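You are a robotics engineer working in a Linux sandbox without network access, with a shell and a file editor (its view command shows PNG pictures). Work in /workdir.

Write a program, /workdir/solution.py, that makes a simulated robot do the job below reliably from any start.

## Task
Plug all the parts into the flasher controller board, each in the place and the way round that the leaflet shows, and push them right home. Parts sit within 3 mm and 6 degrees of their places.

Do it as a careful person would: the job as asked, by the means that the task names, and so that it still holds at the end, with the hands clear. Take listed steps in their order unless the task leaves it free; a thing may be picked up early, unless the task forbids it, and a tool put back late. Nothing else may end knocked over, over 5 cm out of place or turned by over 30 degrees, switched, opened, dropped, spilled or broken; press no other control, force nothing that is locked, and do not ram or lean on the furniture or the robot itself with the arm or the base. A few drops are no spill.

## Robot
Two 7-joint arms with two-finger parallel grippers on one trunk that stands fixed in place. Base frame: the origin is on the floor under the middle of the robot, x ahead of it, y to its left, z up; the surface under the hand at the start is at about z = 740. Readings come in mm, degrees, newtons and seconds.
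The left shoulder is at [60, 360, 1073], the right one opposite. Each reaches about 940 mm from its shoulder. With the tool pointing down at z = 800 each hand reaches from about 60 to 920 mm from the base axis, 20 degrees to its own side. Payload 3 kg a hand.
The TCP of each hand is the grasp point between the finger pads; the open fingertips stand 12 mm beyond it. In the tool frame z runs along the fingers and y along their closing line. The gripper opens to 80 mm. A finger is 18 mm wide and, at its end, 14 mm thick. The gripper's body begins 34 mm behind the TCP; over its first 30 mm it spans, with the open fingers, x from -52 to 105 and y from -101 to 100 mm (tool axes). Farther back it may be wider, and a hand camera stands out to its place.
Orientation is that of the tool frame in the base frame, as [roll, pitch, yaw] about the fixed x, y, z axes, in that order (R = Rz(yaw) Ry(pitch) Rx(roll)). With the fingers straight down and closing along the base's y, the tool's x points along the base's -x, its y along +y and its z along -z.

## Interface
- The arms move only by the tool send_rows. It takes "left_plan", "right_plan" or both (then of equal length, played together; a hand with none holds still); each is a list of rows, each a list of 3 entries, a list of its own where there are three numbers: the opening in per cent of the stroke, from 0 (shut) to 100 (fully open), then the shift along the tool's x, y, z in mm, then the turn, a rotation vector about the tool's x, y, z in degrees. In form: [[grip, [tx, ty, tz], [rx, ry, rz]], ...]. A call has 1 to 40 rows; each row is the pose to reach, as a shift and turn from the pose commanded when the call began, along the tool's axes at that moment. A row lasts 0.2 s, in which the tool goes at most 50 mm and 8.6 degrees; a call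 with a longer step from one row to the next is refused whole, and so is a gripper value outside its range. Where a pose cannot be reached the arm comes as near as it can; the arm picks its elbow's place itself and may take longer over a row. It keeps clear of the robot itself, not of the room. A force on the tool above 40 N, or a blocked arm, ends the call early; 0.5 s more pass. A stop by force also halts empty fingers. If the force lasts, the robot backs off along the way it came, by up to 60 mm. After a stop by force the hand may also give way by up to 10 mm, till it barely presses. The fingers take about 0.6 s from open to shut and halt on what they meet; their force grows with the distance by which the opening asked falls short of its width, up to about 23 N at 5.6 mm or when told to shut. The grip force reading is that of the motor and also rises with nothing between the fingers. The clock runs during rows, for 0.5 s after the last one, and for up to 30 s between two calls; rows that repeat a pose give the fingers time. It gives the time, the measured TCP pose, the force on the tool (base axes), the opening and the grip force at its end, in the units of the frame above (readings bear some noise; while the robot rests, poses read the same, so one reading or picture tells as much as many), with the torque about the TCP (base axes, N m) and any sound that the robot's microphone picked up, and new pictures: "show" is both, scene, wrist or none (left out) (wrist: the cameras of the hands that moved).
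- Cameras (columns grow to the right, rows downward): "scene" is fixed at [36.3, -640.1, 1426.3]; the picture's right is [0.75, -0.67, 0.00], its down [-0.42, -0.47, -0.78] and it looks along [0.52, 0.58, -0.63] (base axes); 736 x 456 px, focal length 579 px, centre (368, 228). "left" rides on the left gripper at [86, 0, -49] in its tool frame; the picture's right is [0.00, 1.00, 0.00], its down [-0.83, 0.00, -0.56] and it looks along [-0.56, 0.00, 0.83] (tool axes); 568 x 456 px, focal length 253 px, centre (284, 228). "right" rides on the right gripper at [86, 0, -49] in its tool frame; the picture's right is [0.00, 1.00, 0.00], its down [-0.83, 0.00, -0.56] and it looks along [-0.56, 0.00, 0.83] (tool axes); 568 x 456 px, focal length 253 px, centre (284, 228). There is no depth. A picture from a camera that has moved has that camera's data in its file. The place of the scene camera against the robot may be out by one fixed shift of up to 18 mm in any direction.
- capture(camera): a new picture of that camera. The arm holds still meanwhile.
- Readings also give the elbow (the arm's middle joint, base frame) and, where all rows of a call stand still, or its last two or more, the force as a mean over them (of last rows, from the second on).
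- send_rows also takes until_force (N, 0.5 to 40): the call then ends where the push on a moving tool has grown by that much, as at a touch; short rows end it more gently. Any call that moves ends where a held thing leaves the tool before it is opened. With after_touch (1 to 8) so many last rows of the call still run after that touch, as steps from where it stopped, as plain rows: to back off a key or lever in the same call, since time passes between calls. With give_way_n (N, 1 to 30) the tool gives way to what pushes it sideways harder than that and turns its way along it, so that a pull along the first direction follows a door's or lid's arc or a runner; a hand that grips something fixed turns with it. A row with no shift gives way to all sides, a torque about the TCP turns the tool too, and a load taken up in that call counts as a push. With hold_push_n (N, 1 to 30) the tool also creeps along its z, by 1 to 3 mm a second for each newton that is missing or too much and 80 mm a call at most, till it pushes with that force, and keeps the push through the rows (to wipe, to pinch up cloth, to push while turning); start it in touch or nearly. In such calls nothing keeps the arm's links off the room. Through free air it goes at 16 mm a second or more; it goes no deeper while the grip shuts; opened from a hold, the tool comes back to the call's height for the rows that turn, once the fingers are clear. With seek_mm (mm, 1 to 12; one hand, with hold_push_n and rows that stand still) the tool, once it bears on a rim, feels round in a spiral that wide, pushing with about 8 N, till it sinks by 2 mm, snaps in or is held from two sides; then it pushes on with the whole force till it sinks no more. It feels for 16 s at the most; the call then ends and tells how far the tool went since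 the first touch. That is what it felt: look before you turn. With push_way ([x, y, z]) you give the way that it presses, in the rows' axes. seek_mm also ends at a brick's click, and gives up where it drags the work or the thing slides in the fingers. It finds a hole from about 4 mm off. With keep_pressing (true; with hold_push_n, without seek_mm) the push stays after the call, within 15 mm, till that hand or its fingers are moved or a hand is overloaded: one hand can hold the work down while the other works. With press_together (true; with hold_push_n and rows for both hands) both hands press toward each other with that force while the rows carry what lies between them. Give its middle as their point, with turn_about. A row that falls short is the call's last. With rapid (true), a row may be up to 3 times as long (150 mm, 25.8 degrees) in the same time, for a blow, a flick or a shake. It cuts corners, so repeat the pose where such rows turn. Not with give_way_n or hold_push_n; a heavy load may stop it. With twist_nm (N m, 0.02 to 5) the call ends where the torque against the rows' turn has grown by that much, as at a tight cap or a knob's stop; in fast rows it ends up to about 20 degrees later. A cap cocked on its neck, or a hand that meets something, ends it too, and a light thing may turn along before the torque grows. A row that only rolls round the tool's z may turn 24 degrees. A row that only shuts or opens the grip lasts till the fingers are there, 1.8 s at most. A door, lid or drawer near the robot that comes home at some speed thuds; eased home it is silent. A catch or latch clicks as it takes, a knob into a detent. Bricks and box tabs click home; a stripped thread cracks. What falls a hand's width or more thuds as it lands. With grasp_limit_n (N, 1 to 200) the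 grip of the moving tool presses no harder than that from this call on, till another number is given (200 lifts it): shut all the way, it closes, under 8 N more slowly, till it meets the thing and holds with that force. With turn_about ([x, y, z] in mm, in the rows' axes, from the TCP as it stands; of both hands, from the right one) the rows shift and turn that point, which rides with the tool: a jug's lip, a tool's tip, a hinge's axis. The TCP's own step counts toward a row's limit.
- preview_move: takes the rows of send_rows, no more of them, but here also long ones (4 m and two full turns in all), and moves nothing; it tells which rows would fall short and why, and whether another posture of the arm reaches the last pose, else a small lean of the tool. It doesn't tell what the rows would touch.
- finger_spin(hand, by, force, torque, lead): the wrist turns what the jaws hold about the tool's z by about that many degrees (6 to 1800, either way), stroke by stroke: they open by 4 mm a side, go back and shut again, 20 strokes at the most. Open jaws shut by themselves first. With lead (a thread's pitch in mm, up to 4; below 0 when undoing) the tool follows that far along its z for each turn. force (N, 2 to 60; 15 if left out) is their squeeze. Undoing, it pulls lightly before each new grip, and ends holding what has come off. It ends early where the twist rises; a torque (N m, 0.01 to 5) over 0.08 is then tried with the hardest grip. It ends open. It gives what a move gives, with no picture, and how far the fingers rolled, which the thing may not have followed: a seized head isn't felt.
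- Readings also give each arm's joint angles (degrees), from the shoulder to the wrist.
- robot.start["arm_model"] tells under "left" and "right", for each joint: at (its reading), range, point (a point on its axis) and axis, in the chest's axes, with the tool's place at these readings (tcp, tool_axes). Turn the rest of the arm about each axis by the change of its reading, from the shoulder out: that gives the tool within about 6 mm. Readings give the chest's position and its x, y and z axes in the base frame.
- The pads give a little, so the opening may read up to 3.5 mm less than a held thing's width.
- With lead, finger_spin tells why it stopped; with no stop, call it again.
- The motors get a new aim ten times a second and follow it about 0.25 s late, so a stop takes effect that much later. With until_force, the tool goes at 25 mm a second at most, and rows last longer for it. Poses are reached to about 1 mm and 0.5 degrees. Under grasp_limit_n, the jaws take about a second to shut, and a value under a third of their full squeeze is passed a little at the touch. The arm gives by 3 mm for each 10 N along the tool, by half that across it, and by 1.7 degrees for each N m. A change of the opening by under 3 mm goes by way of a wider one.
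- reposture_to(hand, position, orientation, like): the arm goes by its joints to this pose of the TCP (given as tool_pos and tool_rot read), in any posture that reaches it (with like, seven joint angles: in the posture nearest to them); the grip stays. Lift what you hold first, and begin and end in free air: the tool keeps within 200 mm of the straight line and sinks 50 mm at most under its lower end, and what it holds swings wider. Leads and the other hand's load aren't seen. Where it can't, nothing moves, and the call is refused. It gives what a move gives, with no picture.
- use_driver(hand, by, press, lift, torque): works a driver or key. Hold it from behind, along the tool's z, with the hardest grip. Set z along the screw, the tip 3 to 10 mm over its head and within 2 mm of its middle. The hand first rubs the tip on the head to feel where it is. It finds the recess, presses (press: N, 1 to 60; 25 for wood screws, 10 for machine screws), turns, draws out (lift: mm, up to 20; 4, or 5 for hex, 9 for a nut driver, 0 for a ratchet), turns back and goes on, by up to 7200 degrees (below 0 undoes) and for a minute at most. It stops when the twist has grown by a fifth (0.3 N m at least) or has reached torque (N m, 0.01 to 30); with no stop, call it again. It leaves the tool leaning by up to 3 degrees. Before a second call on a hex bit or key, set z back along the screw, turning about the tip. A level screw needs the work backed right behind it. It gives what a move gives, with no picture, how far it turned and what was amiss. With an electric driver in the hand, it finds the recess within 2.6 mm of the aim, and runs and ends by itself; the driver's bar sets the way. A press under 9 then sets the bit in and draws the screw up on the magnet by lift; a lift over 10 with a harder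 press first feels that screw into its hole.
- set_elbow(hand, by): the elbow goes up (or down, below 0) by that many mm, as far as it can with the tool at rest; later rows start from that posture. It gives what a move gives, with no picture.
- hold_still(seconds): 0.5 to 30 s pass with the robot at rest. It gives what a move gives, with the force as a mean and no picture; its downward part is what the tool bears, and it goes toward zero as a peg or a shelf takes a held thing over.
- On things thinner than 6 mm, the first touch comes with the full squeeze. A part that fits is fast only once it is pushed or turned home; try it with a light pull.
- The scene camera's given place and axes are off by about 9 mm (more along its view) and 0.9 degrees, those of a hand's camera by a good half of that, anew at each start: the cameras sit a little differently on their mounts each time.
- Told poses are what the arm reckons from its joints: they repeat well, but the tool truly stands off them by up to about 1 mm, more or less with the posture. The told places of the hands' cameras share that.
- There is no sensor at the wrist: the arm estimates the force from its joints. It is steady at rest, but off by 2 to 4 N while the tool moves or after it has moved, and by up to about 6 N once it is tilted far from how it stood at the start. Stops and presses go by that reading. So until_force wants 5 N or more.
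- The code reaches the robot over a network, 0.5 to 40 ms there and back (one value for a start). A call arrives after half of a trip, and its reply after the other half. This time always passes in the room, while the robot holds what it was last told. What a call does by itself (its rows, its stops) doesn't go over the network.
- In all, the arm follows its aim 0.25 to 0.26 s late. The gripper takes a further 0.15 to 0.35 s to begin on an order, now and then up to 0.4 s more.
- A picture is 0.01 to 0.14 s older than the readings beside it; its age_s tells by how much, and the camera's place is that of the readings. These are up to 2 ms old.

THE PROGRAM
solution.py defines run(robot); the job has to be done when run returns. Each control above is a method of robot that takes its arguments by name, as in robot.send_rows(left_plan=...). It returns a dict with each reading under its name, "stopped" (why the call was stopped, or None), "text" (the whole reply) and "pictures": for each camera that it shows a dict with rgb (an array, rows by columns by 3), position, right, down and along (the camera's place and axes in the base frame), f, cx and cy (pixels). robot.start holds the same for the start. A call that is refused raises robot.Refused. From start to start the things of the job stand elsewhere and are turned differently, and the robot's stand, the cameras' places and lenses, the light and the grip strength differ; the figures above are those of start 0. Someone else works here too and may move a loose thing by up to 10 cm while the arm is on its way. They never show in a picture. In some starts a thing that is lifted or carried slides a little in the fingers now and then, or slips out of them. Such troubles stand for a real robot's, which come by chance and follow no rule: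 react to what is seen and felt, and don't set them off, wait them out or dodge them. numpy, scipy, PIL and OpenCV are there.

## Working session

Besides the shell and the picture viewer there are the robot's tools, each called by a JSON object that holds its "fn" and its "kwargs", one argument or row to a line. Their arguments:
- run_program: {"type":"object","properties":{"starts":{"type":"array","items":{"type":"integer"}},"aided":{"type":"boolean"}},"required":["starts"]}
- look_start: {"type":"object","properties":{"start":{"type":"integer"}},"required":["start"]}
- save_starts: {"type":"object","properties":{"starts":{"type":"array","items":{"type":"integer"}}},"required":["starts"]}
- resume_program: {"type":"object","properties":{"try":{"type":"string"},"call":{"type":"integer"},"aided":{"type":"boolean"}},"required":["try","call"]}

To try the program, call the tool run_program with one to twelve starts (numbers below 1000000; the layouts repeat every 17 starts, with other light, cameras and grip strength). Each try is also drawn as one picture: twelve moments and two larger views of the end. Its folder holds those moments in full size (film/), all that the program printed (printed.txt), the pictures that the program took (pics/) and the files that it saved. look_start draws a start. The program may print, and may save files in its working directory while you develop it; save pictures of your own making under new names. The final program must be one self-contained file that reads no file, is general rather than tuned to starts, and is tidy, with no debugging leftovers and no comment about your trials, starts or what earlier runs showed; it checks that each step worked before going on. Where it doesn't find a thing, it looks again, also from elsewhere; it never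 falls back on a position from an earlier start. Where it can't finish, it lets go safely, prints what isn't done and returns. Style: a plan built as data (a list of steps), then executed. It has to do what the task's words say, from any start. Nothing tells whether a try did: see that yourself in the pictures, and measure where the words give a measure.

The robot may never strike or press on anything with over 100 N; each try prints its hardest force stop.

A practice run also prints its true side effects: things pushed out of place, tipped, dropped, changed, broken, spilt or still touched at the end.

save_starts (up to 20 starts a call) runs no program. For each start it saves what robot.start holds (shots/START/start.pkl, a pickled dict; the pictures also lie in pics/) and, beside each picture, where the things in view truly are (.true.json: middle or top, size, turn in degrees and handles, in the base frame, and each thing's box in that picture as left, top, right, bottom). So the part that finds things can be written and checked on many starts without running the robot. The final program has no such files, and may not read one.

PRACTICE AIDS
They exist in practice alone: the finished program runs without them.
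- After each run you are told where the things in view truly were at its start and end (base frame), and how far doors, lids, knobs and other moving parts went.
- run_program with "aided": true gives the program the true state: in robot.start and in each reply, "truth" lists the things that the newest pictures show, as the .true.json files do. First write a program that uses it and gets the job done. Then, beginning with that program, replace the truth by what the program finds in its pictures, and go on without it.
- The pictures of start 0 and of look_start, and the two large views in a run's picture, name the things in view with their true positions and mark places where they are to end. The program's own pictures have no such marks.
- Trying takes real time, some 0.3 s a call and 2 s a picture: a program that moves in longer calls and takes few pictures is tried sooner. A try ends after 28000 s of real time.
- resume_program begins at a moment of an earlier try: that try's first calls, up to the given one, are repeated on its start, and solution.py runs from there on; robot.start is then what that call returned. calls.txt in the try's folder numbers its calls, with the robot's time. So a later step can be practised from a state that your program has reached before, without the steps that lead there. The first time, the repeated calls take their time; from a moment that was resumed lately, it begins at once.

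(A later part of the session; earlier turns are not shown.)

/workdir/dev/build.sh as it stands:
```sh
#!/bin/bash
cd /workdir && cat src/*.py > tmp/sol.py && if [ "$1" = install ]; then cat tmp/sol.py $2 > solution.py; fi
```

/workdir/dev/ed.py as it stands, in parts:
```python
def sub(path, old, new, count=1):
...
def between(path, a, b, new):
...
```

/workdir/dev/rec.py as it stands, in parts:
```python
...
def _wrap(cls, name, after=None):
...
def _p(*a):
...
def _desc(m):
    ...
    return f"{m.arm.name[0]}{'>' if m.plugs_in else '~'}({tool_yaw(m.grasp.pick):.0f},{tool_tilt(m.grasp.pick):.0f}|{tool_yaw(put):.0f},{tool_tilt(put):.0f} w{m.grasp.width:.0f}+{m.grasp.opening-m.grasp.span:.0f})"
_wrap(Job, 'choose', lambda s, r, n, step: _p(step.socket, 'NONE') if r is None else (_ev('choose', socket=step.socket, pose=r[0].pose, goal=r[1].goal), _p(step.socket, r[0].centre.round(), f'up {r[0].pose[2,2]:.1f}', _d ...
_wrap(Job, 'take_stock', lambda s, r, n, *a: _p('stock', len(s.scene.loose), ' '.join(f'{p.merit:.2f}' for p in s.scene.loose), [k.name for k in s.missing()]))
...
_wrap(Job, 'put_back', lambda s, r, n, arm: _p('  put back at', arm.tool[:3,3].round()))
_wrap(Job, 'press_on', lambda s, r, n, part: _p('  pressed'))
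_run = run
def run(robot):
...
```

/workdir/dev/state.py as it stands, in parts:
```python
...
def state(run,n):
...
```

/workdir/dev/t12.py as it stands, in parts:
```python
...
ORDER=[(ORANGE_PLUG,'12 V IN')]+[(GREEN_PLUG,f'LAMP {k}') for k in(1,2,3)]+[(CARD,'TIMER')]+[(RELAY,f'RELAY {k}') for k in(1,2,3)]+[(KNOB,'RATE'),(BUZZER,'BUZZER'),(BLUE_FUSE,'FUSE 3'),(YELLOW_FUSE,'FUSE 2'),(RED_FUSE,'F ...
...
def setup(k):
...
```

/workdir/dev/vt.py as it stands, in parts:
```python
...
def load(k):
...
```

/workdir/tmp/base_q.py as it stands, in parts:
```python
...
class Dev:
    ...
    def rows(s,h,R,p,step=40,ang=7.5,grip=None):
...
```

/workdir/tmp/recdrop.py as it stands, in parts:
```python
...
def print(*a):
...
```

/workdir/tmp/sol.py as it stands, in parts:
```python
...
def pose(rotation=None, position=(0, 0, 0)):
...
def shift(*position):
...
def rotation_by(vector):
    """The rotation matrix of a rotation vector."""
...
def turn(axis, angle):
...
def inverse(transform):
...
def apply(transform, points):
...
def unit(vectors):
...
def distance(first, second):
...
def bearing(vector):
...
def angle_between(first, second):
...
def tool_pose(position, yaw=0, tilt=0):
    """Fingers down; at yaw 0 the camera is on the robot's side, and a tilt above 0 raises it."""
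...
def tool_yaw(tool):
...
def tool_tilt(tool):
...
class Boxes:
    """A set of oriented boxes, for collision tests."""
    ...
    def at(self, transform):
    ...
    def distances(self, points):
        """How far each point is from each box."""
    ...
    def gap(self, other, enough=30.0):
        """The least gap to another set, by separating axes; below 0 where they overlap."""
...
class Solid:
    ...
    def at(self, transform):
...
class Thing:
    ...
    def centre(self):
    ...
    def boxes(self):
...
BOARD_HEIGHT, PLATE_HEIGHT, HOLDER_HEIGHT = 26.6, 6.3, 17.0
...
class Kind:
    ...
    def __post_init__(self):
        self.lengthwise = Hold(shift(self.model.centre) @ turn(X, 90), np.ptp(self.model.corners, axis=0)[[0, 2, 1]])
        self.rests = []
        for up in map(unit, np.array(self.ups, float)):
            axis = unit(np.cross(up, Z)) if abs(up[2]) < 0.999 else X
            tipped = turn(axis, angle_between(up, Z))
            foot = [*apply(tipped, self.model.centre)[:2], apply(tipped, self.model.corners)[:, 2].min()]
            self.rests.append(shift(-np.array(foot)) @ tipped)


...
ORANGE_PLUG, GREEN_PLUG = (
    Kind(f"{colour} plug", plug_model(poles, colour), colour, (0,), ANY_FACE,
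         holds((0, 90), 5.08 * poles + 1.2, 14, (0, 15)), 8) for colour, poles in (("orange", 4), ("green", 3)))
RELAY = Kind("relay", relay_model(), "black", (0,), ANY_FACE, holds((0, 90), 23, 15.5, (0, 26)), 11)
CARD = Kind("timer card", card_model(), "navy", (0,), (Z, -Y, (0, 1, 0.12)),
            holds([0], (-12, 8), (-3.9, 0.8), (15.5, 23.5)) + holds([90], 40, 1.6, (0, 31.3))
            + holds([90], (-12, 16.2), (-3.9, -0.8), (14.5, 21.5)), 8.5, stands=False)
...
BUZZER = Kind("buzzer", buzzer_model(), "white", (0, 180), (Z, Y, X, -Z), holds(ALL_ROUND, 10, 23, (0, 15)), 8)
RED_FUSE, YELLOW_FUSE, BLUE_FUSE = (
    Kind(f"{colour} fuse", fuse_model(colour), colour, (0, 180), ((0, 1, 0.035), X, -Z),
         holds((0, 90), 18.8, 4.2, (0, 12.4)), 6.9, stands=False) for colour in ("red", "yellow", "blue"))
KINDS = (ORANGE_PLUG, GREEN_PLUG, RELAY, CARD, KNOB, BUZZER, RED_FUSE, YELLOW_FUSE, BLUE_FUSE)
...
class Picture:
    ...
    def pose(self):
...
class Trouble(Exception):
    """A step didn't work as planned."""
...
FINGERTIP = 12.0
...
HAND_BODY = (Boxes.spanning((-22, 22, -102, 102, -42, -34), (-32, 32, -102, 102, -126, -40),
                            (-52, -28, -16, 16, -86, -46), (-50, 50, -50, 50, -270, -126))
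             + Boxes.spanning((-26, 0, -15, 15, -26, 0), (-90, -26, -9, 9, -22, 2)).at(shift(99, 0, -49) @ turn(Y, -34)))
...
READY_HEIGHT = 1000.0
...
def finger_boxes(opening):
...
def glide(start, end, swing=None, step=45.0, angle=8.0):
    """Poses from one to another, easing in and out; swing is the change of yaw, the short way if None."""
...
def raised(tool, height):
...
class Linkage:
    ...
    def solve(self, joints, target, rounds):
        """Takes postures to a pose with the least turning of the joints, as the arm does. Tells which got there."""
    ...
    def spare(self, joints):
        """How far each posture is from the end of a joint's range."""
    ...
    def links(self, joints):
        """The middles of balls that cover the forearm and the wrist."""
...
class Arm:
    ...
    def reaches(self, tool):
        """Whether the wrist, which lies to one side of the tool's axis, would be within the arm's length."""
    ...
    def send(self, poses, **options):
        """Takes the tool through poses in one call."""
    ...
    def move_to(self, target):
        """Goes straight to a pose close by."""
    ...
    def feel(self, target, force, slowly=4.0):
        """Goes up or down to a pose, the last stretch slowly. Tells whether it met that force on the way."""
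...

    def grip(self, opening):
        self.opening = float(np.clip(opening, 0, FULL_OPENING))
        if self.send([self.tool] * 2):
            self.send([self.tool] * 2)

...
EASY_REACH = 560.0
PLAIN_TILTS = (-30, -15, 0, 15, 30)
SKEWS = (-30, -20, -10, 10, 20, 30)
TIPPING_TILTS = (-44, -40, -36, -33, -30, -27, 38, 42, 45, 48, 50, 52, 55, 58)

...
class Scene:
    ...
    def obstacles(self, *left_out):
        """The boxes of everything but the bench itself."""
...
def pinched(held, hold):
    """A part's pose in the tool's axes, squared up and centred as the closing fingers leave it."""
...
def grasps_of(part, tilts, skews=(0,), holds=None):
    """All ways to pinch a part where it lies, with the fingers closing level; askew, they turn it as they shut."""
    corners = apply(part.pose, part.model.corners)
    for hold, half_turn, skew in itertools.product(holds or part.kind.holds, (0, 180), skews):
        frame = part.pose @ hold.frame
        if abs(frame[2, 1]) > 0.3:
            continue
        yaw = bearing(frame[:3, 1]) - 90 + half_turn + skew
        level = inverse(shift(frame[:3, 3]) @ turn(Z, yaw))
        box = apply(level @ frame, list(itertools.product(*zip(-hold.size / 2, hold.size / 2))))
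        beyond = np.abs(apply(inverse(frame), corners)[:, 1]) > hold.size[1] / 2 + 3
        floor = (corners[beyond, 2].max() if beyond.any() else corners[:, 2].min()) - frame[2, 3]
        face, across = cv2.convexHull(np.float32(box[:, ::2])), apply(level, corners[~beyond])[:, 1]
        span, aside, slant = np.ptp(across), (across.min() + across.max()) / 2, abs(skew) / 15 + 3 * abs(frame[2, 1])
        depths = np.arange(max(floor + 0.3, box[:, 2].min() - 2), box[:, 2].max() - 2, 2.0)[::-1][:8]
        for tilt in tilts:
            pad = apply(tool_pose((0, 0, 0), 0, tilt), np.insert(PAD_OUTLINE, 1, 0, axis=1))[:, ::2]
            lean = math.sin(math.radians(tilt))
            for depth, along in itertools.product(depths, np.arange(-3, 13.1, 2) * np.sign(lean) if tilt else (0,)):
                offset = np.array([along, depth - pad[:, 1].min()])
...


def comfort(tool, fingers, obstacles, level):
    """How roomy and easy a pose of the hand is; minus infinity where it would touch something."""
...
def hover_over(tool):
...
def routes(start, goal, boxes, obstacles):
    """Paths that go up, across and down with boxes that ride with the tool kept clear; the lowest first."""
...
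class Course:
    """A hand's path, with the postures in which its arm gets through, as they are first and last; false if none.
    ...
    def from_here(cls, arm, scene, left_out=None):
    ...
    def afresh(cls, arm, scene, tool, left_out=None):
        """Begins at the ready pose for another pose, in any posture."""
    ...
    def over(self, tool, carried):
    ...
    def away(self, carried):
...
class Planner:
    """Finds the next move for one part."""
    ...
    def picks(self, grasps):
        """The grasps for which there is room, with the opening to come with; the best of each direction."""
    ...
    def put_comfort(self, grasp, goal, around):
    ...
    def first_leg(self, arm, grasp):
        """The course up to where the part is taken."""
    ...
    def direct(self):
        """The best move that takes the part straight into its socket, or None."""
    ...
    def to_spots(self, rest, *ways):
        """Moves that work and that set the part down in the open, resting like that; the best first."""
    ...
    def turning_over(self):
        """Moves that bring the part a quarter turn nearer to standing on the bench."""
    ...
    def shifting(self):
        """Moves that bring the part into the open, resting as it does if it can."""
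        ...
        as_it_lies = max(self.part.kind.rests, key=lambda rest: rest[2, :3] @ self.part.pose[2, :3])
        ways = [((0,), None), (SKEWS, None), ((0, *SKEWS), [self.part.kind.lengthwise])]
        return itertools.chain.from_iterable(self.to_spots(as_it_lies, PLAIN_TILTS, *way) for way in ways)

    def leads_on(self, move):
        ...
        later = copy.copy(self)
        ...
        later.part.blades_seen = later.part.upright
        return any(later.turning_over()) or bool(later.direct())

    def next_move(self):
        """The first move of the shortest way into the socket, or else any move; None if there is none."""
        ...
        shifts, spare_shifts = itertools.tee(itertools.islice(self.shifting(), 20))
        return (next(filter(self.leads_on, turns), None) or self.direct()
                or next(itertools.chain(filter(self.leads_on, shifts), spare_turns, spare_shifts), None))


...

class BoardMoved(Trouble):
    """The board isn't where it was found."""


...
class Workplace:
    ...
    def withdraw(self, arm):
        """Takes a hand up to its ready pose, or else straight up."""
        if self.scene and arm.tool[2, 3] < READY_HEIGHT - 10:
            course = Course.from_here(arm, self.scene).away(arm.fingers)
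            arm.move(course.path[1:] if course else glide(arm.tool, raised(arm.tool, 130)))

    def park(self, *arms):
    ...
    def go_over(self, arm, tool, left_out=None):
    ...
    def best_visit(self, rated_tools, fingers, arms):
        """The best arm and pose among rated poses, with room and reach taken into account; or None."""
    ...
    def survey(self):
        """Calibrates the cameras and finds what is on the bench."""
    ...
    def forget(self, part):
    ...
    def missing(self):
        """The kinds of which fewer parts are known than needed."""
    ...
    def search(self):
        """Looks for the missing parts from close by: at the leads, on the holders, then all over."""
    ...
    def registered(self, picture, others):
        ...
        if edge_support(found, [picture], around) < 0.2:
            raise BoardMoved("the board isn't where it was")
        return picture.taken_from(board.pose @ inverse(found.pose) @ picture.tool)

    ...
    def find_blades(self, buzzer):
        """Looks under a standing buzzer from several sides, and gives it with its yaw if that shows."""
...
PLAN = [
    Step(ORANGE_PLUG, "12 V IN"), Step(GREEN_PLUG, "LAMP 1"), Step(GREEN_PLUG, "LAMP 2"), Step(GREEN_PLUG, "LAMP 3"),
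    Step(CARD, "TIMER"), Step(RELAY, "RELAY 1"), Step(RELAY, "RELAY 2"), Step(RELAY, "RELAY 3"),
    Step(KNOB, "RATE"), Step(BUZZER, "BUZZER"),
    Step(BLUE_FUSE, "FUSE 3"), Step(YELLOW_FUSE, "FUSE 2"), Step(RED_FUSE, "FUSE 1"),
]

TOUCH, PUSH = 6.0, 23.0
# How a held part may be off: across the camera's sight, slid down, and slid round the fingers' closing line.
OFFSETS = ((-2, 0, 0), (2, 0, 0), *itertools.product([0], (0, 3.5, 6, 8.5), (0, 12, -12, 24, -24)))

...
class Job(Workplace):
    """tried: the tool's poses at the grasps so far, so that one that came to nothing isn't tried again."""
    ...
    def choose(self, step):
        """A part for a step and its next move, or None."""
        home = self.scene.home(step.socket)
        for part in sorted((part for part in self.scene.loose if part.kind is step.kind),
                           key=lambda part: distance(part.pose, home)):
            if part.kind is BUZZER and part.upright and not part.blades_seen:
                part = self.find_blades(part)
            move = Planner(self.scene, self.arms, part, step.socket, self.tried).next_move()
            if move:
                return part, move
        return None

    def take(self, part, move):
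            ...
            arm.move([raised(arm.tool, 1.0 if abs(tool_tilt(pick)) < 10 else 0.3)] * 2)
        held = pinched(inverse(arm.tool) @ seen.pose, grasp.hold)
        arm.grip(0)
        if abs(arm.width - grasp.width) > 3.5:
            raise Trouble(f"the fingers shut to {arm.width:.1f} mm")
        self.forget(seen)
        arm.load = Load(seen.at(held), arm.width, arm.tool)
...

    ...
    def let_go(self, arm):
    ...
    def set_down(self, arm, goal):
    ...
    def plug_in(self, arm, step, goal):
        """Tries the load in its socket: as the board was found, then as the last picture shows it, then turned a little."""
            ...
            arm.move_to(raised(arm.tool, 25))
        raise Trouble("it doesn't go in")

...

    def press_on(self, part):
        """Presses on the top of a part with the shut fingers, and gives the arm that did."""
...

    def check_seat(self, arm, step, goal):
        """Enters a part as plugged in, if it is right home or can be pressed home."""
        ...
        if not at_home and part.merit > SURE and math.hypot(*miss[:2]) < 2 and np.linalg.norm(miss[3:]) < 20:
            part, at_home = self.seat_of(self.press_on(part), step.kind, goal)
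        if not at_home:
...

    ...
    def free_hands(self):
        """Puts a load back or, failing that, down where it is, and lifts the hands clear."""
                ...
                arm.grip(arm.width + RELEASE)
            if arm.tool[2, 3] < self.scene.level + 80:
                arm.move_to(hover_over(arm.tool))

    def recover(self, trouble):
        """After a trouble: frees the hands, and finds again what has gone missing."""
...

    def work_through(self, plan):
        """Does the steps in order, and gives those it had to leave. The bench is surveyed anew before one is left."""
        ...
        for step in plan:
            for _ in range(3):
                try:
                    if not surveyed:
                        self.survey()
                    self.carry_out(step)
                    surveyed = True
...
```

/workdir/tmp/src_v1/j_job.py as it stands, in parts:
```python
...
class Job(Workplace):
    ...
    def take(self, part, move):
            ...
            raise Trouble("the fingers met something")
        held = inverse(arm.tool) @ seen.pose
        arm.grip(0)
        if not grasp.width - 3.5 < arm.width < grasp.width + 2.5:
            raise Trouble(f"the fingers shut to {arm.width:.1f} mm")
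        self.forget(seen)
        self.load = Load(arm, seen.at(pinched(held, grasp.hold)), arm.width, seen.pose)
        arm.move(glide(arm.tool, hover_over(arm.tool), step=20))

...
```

```bash
cd /workdir; cp -r src tmp/src_v4; (timeout 570 python3 dev/state.py 014_start20 652 d) 2>&1 | tail -1; cat > dev/d3.py <<'EOF'
from state import *
sc,arms,tried=state('014_start20',652); p=sc.loose[0]
print(sc.board.pose[:3,3],[(t.centre.round(),round(bearing(t.pose[:3,0]))) for t in sc.fittings],p.centre,bearing(p.pose[:3,0]))
P=Planner(sc,arms,p,'FUSE 1',[]); print(p.boxes.gap(P.obstacles),p.boxes.gap(sc.clutter),p.boxes.gap(sc.board.boxes))
for t in (-45,-30,-15,0,15,30,45):
    print(t,''.join(('R' if any(a.reaches(w) for a in arms) else '-')+('c' if comfort(w,finger_boxes(0),P.obstacles,sc.level)>-99 else '-')+' ' for y in range(0,360,30) for w in [tool_pose(p.centre+18*Z,y,t)]))
EOF
timeout 100 python3 dev/d3.py
```

```text
ended at 652
[682.97 -79.95 766.66] [(array([ 673., -283.,  749.]), 95), (array([683., 132., 749.]), 90), (array([ 981., -126.,  873.]), -95), (array([ 726., -414.,  740.]), -90)] [870.29 -13.64 742.2 ] 85.47440607966062
12.77277675668995 30.0 30.0
-45 R- R- -- -- -- -- -- -- -- -- -- -- 
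-30 -- -- -- -- -- -- -- -- -- -- -- -- 
-15 -c -- -- -- -- -- -- -- -- -- -- -- 
0 -c -- -- -- -- -- -- -- -- -- -- -- 
15 -- -- -- -- -- -- -- -- -- -- -- -- 
30 -- -- -- -- -- -c -c -- -- -- -- -- 
45 -- -- -- -- -- -c Rc Rc -- -- -- -- 
```

```bash
cd /workdir; grep 'FUSE' runs/012_start3/log.txt | cut -c1-120; python3 - <<'EOF'
import pickle
for run in ('012_start3','014_start20'):
    log,_=pickle.load(open(f'/workdir/runs/{run}/rec.pkl','rb')); last=None
    for n,(nm,kw,r) in enumerate(log):
        if isinstance(r,dict):
            for t in r.get('truth') or []:
                if t['name']=='red fuse' and t['centre']!=last and t['centre'][2]<750: last=t['centre']; print(run,n,last,t['yaw'])
EOF
timeout 500 python3 dev/t12.py 3 | tail -8
```

```text
012_start3 0 [836.0, -46.0, 742.0] -16.0
014_start20 0 [836.0, -46.0, 742.0] -16.0
014_start20 616 [870.0, -14.0, 742.0] 85.0
   relay r>(84,-0|-270,-0 w16+9 21) 0s
   relay l>(-13,-30|-90,-29 w16+9 20) 0s
   knob r>(14,-0|15,-0 w18+9 20) 0s
   buzzer r>(-15,-0|30,0 w23+9 20) 0s
   blue fuse r~(-28,-0|-225,-0 w19+9 18) r>(-225,45|0,-43 w19+9 13) 1s
   yellow fuse r~(9,-0|0,0 w19+9 18) r>(-180,42|0,-46 w19+9 13) 1s
   red fuse r~(44,-15|-0,-15 w19+9 12) r>(-180,45|0,-43 w19+9 13) 1s
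   total 5sgrep: runs/012_start3/log.txt: No such file or directory
```

```bash
cd /workdir; ls runs/012_start3; grep 'FUSE' runs/012_start3/printed.txt | cut -c1-120; cat > dev/d3.py <<'EOF'
from t12 import *
sc,arms=setup(3); p=[p for p in sc.loose if p.kind is RED_FUSE][0]; sc.loose=[p]
P=Planner(sc,arms,p,'FUSE 1',[]); print(p.centre,bearing(p.pose[:3,0]),p.pose[2,:3],p.boxes.gap(P.obstacles,100))
for t in (-45,-40,-30,-22,-15,-8,0,15,22,30,38,45,50):
    print('%3d'%t,''.join(('R' if any(a.reaches(w) for a in arms) else '-')+('c' if comfort(w,finger_boxes(28),sc.obstacles(p),sc.level)>-99 else '-')+' ' for y in range(-16,344,15) for w in [tool_pose(p.centre+13*Z,y,t)]))
print([round(y) for y in range(-16,344,15)])
EOF
timeout 100 python3 dev/d3.py
```

```text
calls.txt
film
film.png
pics
printed.txt
rec.pkl
solution.py
[244] FUSE 3 [ 553. -134.  742.] up 0.0 r~(-28,-0|-225,0 w19+9)
[260] FUSE 3 [ 536. -101.  742.] up 0.0 r>(-225,42|-0,-46 w19+9)
blue fuse for FUSE 3: the fingers met something
[267] FUSE 3 [ 535. -101.  742.] up 0.0 r>(-225,42|-0,-45 w19+9)
[285] FUSE 2 [808. -92. 742.] up 0.0 r~(-170,15|-225,15 w19+9)
[303] FUSE 2 [534. -53. 742.] up 0.0 r>(-224,42|-0,-46 w19+9)
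yellow fuse for FUSE 2: the fingers met something
[310] FUSE 2 [534. -53. 743.] up 0.0 l>(-44,-27|-180,60 w19+9)
[328] FUSE 1 NONE
[362] FUSE 1 NONE
[396] FUSE 1 NONE
Not done: red fuse into FUSE 1
[836.28 -45.46 742.12] -16.47446381339664 [-0.    1.    0.04] 44.18390375652399
-45 R- R- R- R- R- R- R- -- -- -- -- -- -- -- -- -- -- -- -- -- -- R- R- R- 
-40 R- R- R- R- R- R- R- -- -- -- -- -- -- -- -- -- -- -- -- -- -- -- R- R- 
-30 R- R- R- R- R- R- R- -- -- -- -- -- -- -- -- -- -- -- -- -- -- -- -- R- 
-22 R- R- R- R- R- R- -- -- -- -- -- -- -- -- -- -- -- -- -- -- -- -- -- -- 
-15 -- -- R- R- -- -- -- -- -- -- -- -- -- -- -- -- -- -- -- -- -- -- -c -- 
 -8 -c -c -c -c -- -- -- -- -- -- -- -- -- -- -- -- -- -- -- -- -- -- -- -c 
  0 -c -c -c -- -- -- -- -- -- -- -- -- -- -- -- -- -- -- -- -- -- -- -- -c 
 15 -c -c -c -- -- -- -- -- -- -- -c -c -c -c Rc Rc -- -- -- -- -- -- -- -- 
 22 -c -c -- -- -- -- -- -- -- -- -c -c Rc Rc Rc Rc R- R- -- -- -- -- -- -- 
 30 -- -- -- -- -- -- -- -- -- -- -- Rc Rc Rc Rc Rc R- R- R- -- -- -- -- -- 
 38 -- -- -- -- -- -- -- -- -- -- R- R- Rc Rc Rc R- R- R- R- -- -- -- -- -- 
 45 -- -- -- -- -- -- -- -- -- R- R- R- R- R- R- R- R- R- R- -- -- -- -- -- 
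 50 -- -- -- -- -- -- -- -- -- R- R- R- R- R- R- R- R- R- R- -- -- -- -- -- 
[-16, -1, 14, 29, 44, 59, 74, 89, 104, 119, 134, 149, 164, 179, 194, 209, 224, 239, 254, 269, 284, 299, 314, 329]
```

```bash
cd /workdir; cat > dev/d3.py <<'EOF'
from t12 import *
sc,arms=setup(3); p=[p for p in sc.loose if p.kind is RED_FUSE][0]; sc.loose=[p]
for k,s in ORDER[:-1]: sc.placed[s]=k
P=Planner(sc,arms,p,'FUSE 1',[]); flat=shift(0,0,sc.level)@p.kind.rests[0]
G=[replace(g,worth=g.worth+P.put_comfort(g,flat,Boxes())) for g in grasps_of(p,(-30,-15,0,15,22,26,30,35,38))]
for g in P.picks(G):
    for arm in arms:
        if not arm.reaches(g.pick): continue
        c=Course.afresh(arm,sc,g.pick,p); x,y,z=apply(inverse(g.pick),arm.linkage.shoulder)
        print(arm.name,round(tool_yaw(g.pick)),round(tool_tilt(g.pick)),round(g.worth,1),len(c.first),bool(P.first_leg(arm,g)),round(math.hypot(math.hypot(x,y)-88,z+207)))
        path=next(routes(c.path[0],hover_over(g.pick),HAND_BODY+finger_boxes(28),c.obstacles),None)
        if path is None: print('no route'); continue
        j=c.first; rows=[]
        for w in path+glide(hover_over(g.pick),g.pick):
            j2,good=arm.linkage.solve(j,w,3); l=arm.linkage.links(j2); room=c.obstacles.distances(l).min(1).reshape(-1,3).min(1)
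            rows.append((good,np.abs(j2-j).max(1),arm.linkage.spare(j2),room)); j=j2
        print('   good',np.all([r[0] for r in rows],0)*1,'whip',np.max([r[1] for r in rows],0).round(),'spare',np.min([r[2] for r in rows],0).round(),'room',np.min([r[3] for r in rows],0).round()); print('   ',j[0].round())
EOF
timeout 100 python3 dev/d3.py
```

```text
(no output)
```

```bash
cd /workdir; cat > dev/d3.py <<'EOF'
from t12 import *
sc,arms=setup(3); p=[p for p in sc.loose if p.kind is RED_FUSE][0]; sc.loose=[p]
print([(t.centre.round(),round(bearing(t.pose[:3,0]))) for t in sc.fittings])
for k,s in ORDER[:-1]: sc.placed[s]=k
P=Planner(sc,arms,p,'FUSE 1',[]); flat=shift(0,0,sc.level)@p.kind.rests[0]; seen=set()
for g in sorted(grasps_of(p,(-30,-22,-15,-8,0,15,22,26,30,35,38)),key=lambda g:-g.worth):
    k=(round(tool_yaw(g.pick)),round(tool_tilt(g.pick)))
    if k in seen: continue
    seen.add(k); x,y,z=apply(inverse(g.pick),arms[1].linkage.shoulder); x2,y2,z2=apply(inverse(g.pick),arms[0].linkage.shoulder)
    print(k,round(g.width),g.pick[:3,3].round(),'put',round(P.put_comfort(g,flat,Boxes()),1),'len',round(math.hypot(math.hypot(x,y)-88,z+207)),round(math.hypot(math.hypot(x2,y2)-88,z2+207)),'gap',round(HAND_BODY.at(g.pick).gap(P.obstacles)))
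EOF
timeout 100 python3 dev/d3.py | sort -t, -k1,1 -k2n
```

```text
(-106, -30) 19 [835. -50. 755.] put 3.2 len 827 787 gap -32
(-106, -22) 19 [835. -50. 755.] put 3.8 len 806 787 gap -29
(-106, -15) 19 [835. -50. 754.] put 4.0 len 789 789 gap -26
(-106, -8) 19 [835. -50. 753.] put 4.1 len 773 792 gap -23
(-106, 0) 19 [835. -49. 752.] put 4.3 len 756 796 gap -22
(-106, 15) 19 [836. -48. 754.] put 4.0 len 729 808 gap -17
(-106, 22) 19 [835. -50. 755.] put 3.8 len 717 816 gap -15
(-106, 26) 19 [835. -50. 755.] put 3.8 len 712 820 gap -16
(-106, 30) 19 [834. -52. 755.] put 3.7 len 707 826 gap -16
(-106, 35) 19 [834. -52. 755.] put 3.6 len 702 832 gap -18
(-106, 38) 19 [834. -52. 755.] put 3.5 len 700 836 gap -18
(74, -30) 19 [834. -52. 755.] put 3.1 len 707 826 gap -16
(74, -22) 19 [835. -50. 755.] put 3.8 len 717 816 gap -15
(74, -15) 19 [836. -48. 754.] put 4.0 len 729 808 gap -17
(74, -8) 19 [836. -48. 753.] put 4.1 len 741 802 gap -19
(74, 0) 19 [835. -49. 752.] put 4.3 len 756 796 gap -22
(74, 15) 19 [835. -50. 754.] put 4.0 len 789 789 gap -26
(74, 22) 19 [835. -50. 755.] put 3.8 len 806 787 gap -29
(74, 26) 19 [835. -50. 755.] put 3.8 len 817 787 gap -30
(74, 30) 19 [835. -50. 755.] put 3.7 len 827 787 gap -32
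(74, 35) 19 [835. -50. 755.] put 3.6 len 840 787 gap -34
(74, 38) 19 [835. -50. 755.] put 3.5 len 848 788 gap -36
[(array([ 673., -284.,  749.]), 94), (array([683., 133., 749.]), 90), (array([ 981., -126.,  873.]), -94)]
```

```bash
cd /workdir/dev; cat ed.py; cat > e1.py <<'EOF'
from ed import *
# kit: rests
sub(c,'''        self.rests = []
        for up in map(unit, np.array(self.ups, float)):
            axis = unit(np.cross(up, Z)) if abs(up[2]) < 0.999 else X
            tipped = turn(axis, angle_between(up, Z))
            foot = [*apply(tipped, self.model.centre)[:2], apply(tipped, self.model.corners)[:, 2].min()]
            self.rests.append(shift(-np.array(foot)) @ tipped)
''','''        self.rests = [self.resting(up) for up in self.ups]

    def resting(self, up):
        """The part's pose on a floor at the origin, with that axis of its own pointing up."""
        up = unit(np.array(up, float))
        tipped = turn(unit(np.cross(up, Z)) if abs(up[2]) < 0.999 else X, angle_between(up, Z))
        foot = [*apply(tipped, self.model.centre)[:2], apply(tipped, self.model.corners)[:, 2].min()]
        return shift(-np.array(foot)) @ tipped
''')
sub(c,'(Z, -Y, (0, 1, 0.12))','(Z, -Y, (0, 1, 0.02))')
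# planner
sub(h,'''PLAIN_TILTS = (-30, -15, 0, 15, 30)
SKEWS = (-30, -20, -10, 10, 20, 30)
''','''PLAIN_TILTS = (-30, -22, -15, 0, 15, 22, 30)
''')
sub(h,'''        ways = [((0,), None), (SKEWS, None), ((0, *SKEWS), [self.part.kind.lengthwise])]
        return itertools.chain.from_iterable(self.to_spots(as_it_lies, PLAIN_TILTS, *way) for way in ways)
''','''        ways = itertools.product(([0], (-10, 10, -20, 20), (-30, 30)), (None, [self.part.kind.lengthwise]))
        return itertools.chain.from_iterable(self.to_spots(as_it_lies, PLAIN_TILTS, *way) for way in ways)

    def toppling(self):
        """Moves that stand a card, which lies on its chip, on an edge so that it falls over on its back."""
        on_its_chip = self.part.kind is CARD and self.part.pose[2, 1] > 0.5
        leanings = [raised(CARD.resting((0, -0.14, end)), 4) for end in (1, -1) if on_its_chip]
        return itertools.chain.from_iterable(self.to_spots(rest, TIPPING_TILTS) for rest in leanings)
''')
sub(h,'''        return any(later.turning_over()) or bool(later.direct())
''','''        return any(later.turning_over()) or bool(later.direct()) or any(later.toppling())
''')
sub(h,'''        return (next(filter(self.leads_on, turns), None) or self.direct()
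                or next(itertools.chain(filter(self.leads_on, shifts), spare_turns, spare_shifts), None))
''','''        detours = itertools.chain(self.toppling(), filter(self.leads_on, shifts), spare_turns, spare_shifts)
        return next(filter(self.leads_on, turns), None) or self.direct() or next(detours, None)
''')
sub(h,'askew, they turn it as they shut."""','askew, they may turn it as they shut."""')
# withdraw
sub(i,'''        """Takes a hand up to its ready pose, or else straight up."""
        if self.scene and arm.tool[2, 3] < READY_HEIGHT - 10:
            course = Course.from_here(arm, self.scene).away(arm.fingers)
            arm.move(course.path[1:] if course else glide(arm.tool, raised(arm.tool, 130)))
''','''        """Takes a hand up to its ready pose; while there is no course to it, up and back a little at a time."""
        for _ in range(6):
            if self.scene and arm.tool[2, 3] < READY_HEIGHT - 10:
                course = Course.from_here(arm, self.scene).away(arm.fingers)
                if course:
                    arm.move(course.path[1:])
                else:
                    arm.send(glide(arm.tool, shift(-15, 0, 35) @ arm.tool, step=15))
''')
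sub(i,'''class BoardMoved(Trouble):
    """The board isn't where it was found."""
''','''class Impasse(Trouble):
    """A step can't go on without a new survey."""
''')
sub(i,'raise BoardMoved(','raise Impasse(')
# job
sub(j,'''        """A part for a step and its next move, or None."""
        home = self.scene.home(step.socket)
        for part in sorted((part for part in self.scene.loose if part.kind is step.kind),
                           key=lambda part: distance(part.pose, home)):
            if part.kind is BUZZER and part.upright and not part.blades_seen:
                part = self.find_blades(part)
            move = Planner(self.scene, self.arms, part, step.socket, self.tried).next_move()
            if move:
                return part, move
        return None
''','''        """A part for a step and its next move, which is None if no such part can be pinched where it lies."""
        home = self.scene.home(step.socket)
        parts = sorted((part for part in self.scene.loose if part.kind is step.kind), key=lambda part: distance(part.pose, home))
        if not parts:
            raise Impasse("the part is nowhere to be seen")
        for part in parts:
            if part.kind is BUZZER and part.upright and not part.blades_seen:
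                part = self.find_blades(part)
            move = Planner(self.scene, self.arms, part, step.socket, self.tried).next_move()
            if move:
                break
        return part, move
''')
sub(j,'''        held = pinched(inverse(arm.tool) @ seen.pose, grasp.hold)
        arm.grip(0)
        if abs(arm.width - grasp.width) > 3.5:
            raise Trouble(f"the fingers shut to {arm.width:.1f} mm")
''','''        held = inverse(arm.tool) @ seen.pose
        arm.grip(0)
        if not grasp.width - 3.5 < arm.width < max(grasp.width + 3.5, grasp.span + 1):
            raise Trouble(f"the fingers shut to {arm.width:.1f} mm")
        if arm.width < grasp.width + 1.5:
            held = pinched(held, grasp.hold)
''')
sub(j,'''        raise Trouble("it doesn't go in")''','''        raise Impasse("it doesn't go in")''')
between(j,'    def press_on(self, part):','    def check_seat(','''    def touch_top(self, part, force, onward=np.zeros(3)):
        """Brings the shut fingers down on a part with a force, so that they have room to go onward. Gives the arm."""
        top, fingers = np.r_[part.centre[:2], apply(part.pose, part.model.corners)[:, 2].max() + 1], finger_boxes(0)
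        obstacles, tools = self.scene.obstacles(part), []
        for yaw, tilt, ahead in itertools.product(range(0, 360, 30), (0, -20, 20, 35), (0, 5, 10)):
            tool = tool_pose(top + ahead * unit(onward), yaw, tilt) @ shift(-8 * np.sign(tilt), 0, -FINGERTIP - 0.4 * bool(tilt))
            tools.append((comfort(shift(onward) @ tool, fingers, obstacles, self.scene.level) - ahead / 4 - abs(tilt) / 10, tool))
        found = self.best_visit(tools, fingers, self.arms)
        if not found:
            raise Impasse("there is no room for the fingers")
        arm, tool = found
        self.go_over(arm, tool)
        arm.grip(0)
        arm.feel(raised(tool, -part.kind.depth - 8), force, slowly=20)
        return arm

    def press_on(self, part):
        """Presses a part home from above, and gives the arm that did."""
        arm = self.touch_top(part, PUSH)
        arm.move_to(hover_over(arm.tool))
        return arm

    def drag_clear(self, part):
        """Draws a part that can't be pinched where it lies a little way into the open, under a fingertip."""
        obstacles = self.scene.obstacles(part)

        def promise(onward):
            room = sum(part.boxes.at(shift(share * onward + Z)).gap(obstacles, 60) / share for share in (0.2, 0.5, 1))
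            return room - abs(part.centre[0] + onward[0] - EASY_REACH)

        onward = max((rotation_by(Z * way) @ X * DRAG for way in range(0, 360, 15)), key=promise)
        arm = self.touch_top(part, TOUCH, onward)
        self.forget(part)
        self.leads.append(part.centre + onward)
        arm.send(glide(arm.tool, shift(onward) @ arm.tool, step=4), hold_push_n=TOUCH, push_way=(-arm.tool[2, :3]).tolist())
        self.free_hands()
        self.search()

''')
sub(j,'TOUCH, PUSH = 6.0, 23.0\n','TOUCH, PUSH = 6.0, 23.0\nDRAG = 40.0\n')
between(j,'    def recover(self, trouble):','    def work_through(','''    def advance(self, step):
        """Brings a part for a step one move nearer to its socket, or into it."""
        part, move = self.choose(step)
        if not move:
            self.drag_clear(part)
            return
        self.take(part, move)
        if move.plugs_in:
            self.plug_in(move.arm, step, move.goal)
        else:
            self.set_down(move.arm, move.goal)

    def carry_out(self, step):
        """Works on a step until it is done. After a trouble it frees the hands and finds what has gone missing."""
        for _ in range(10):
            try:
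                self.advance(step)
            except Impasse:
                raise
            except Trouble as trouble:
                print(f"{step}: {trouble}")
                self.free_hands()
                if self.leads:
                    self.search()
            if step.socket in self.scene.placed:
                return
        raise Impasse("it takes too many moves")

''')
sub(j,'''            for _ in range(3):
                try:
                    if not surveyed:
                        self.survey()
''','''            for _ in range(4):
                try:
                    if not surveyed:
                        self.free_hands()
                        self.survey()
''')
EOF
python3 e1.py; cd ..; sed -i "s/_p(step.socket, 'NONE') if r is None else/_p(step.socket, 'NONE', r[0].centre.round()) if r[1] is None else/" dev/rec.py; cat >> dev/rec.py <<'EOF'
_wrap(Job, 'touch_top', lambda s, r, n, part, force, onward=None: _p('  touched', r.name, r.tool[:3,3].round(1), round(tool_yaw(r.tool)), round(tool_tilt(r.tool)), onward))
EOF
timeout 500 python3 dev/t12.py 3 | tail -4
```

```text
def sub(path, old, new, count=1):
    s=open(path).read(); assert s.count(old)>=1, (path, old); open(path,'w').write(s.replace(old,new,count))
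def between(path, a, b, new):
    s=open(path).read(); i=s.index(a); j=s.index(b,i) if b else len(s); open(path,'w').write(s[:i]+new+s[j:])
a,b,c,d,e,f,g,h,i,j=sorted(__import__('glob').glob('/workdir/src/*.py'))[:10]
   blue fuse r~(-28,-0|-225,-0 w19+9 18) r>(-225,45|0,-43 w19+9 13) 1s
   yellow fuse r~(9,-0|0,0 w19+9 18) r>(-180,42|0,-46 w19+9 13) 1s
   red fuse r~(-206,22|-0,22 w19+9 14) l>(-90,-30|-180,58 w19+9 11) 1s
   total 5s
```

```bash
cd /workdir/dev; cat > e2.py <<'EOF'
from ed import *
between(j,'    def touch_top(self','    def check_seat(','''    def press_on(self, part, force, onward=np.zeros(3)):
        """Presses on the top of a part with the shut fingers, and may draw it onward. Gives the arm that did."""
        top = np.r_[part.centre[:2], apply(part.pose, part.model.corners)[:, 2].max() + 1]
        obstacles, fingers = self.scene.obstacles(), finger_boxes(0)
        tools = [(comfort(shift(onward) @ tool, fingers, obstacles, self.scene.level) - ahead / 4 - abs(tilt) / 10, tool)
                 for yaw, tilt, ahead in itertools.product(range(0, 360, 30), (0, -20, 20, 35), (0, 5, 10))
                 for tool in [tool_pose(top + ahead * unit(onward), yaw, tilt) @ shift(9 * np.sign(tilt), 0, -FINGERTIP)]]
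        found = self.best_visit(tools, fingers, self.arms)
        if not found:
            raise Impasse("there is no room for the fingers")
        arm, tool = found
        arm.grip(0)
        self.go_over(arm, tool)
        arm.feel(raised(tool, -part.kind.depth - 8), force, slowly=20)
        if onward.any():
            arm.slide(onward, force)
        arm.move_to(hover_over(arm.tool))
        return arm

    def drag_clear(self, part):
        """Draws a part that can't be pinched where it lies a little way into the open."""
        self.forget(part)
        obstacles = self.scene.obstacles()

        def promise(onward):
            room = sum(part.boxes.at(shift(share * onward + Z)).gap(obstacles, 60) / share for share in (0.2, 0.5, 1))
            return room - abs(part.centre[0] + onward[0] - EASY_REACH)

        onward = max((rotation_by(Z * way) @ X * DRAG for way in range(0, 360, 15)), key=promise)
        self.leads.append(part.centre + onward)
        self.press_on(part, TOUCH, onward)
        self.search()

''')
sub(j,'self.press_on(part), step.kind','self.press_on(part, PUSH), step.kind')
sub(g,'''    def grip(self, opening):''','''    def slide(self, by, force):
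        """Goes sideways while it keeps pushing down."""
        self.send(glide(self.tool, shift(by) @ self.tool, step=4), hold_push_n=force, push_way=(-self.tool[2, :3]).tolist())

    def grip(self, opening):''')
sub(j,'''            if arm.tool[2, 3] < self.scene.level + 80:
                arm.move_to(hover_over(arm.tool))
''','''            if self.scene and arm.tool[2, 3] < self.scene.level + 80:
                arm.send(glide(arm.tool, hover_over(arm.tool), step=20))
''')
sub('rec.py',"_wrap(Job, 'press_on', lambda s, r, n, part: _p('  pressed'))\n","")
sub('rec.py',"'touch_top'","'press_on'")
EOF
python3 e2.py; cat > drop2.py <<'EOF'

# ---- DEV ONLY: awkward places on purpose ----
PLAN[:] = [PLAN[4], *PLAN[10:]]
_D2 = dict(done=set(), rng=None)
_oj = Job.__init__
def _j2(s, robot, plan): _oj(s, robot, plan); s.needed = [k for k in KINDS for _ in range(3 if k in (RELAY, GREEN_PLUG) else 1)]
Job.__init__ = _j2
_oa = Job.advance
def _adv(s, step):
    if _D2['rng'] is None: _D2['rng'] = np.random.default_rng(int(abs(s.scene.board.pose[:2, 3].sum()) * 1000))
    rng = _D2['rng']
    if step.socket in _D2['done']: return _oa(s, step)
    part = [p for p in s.scene.loose if p.kind is step.kind][0]; P = Planner(s.scene, s.arms, part, step.socket, s.tried)
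    if step.kind is CARD:
        move = next(P.to_spots(raised(CARD.rests[2], 4), TIPPING_TILTS), None) if part.upright else None
        if move: _p('lay on chip', _desc(move)); s.take(part, move); s.set_down(move.arm, move.goal); return
        _D2['done'].add(step.socket); move = next(P.toppling(), None)
        _p('topple', move and _desc(move))
        if move: s.take(part, move); s.set_down(move.arm, move.goal)
        return
    move = next(P.shifting(), None); _D2['done'].add(step.socket)
    if not move: return
    _p('fetch', _desc(move)); s.take(part, move); arm = move.arm
    for _ in range(40):
        place = apply(s.scene.board.pose, (rng.uniform(-100, 100), rng.choice([-1, -1, 1]) * rng.uniform(74, 92), -BOARD_HEIGHT))
        tool = shift(place + 22 * Z) @ turn(Z, rng.uniform(0, 360)) @ step.kind.rests[0] @ inverse(arm.load.part.pose)
        if comfort(tool, arm.fingers + finger_boxes(30), s.scene.obstacles(), s.scene.level) > -99 and arm.reaches(tool) and Course.afresh(arm, s.scene, tool).over(tool, arm.fingers): break
    s.go_over(arm, tool); arm.move_to(tool); s.leads.append(arm.held.centre); _p('  DROP', apply(inverse(s.scene.board.pose), arm.held.centre).round()); s.let_go(arm); s.search()
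    part = [p for p in s.scene.loose if p.kind is step.kind][0]
    if rng.random() < 0.5: _p('forced drag'); s.drag_clear(part)
Job.advance = _adv
EOF
cd ..; cat dev/rec.py dev/drop2.py > tmp/x.py; dev/build.sh install tmp/x.py; python3 -c "import solution"
```

```text
(no output)
```

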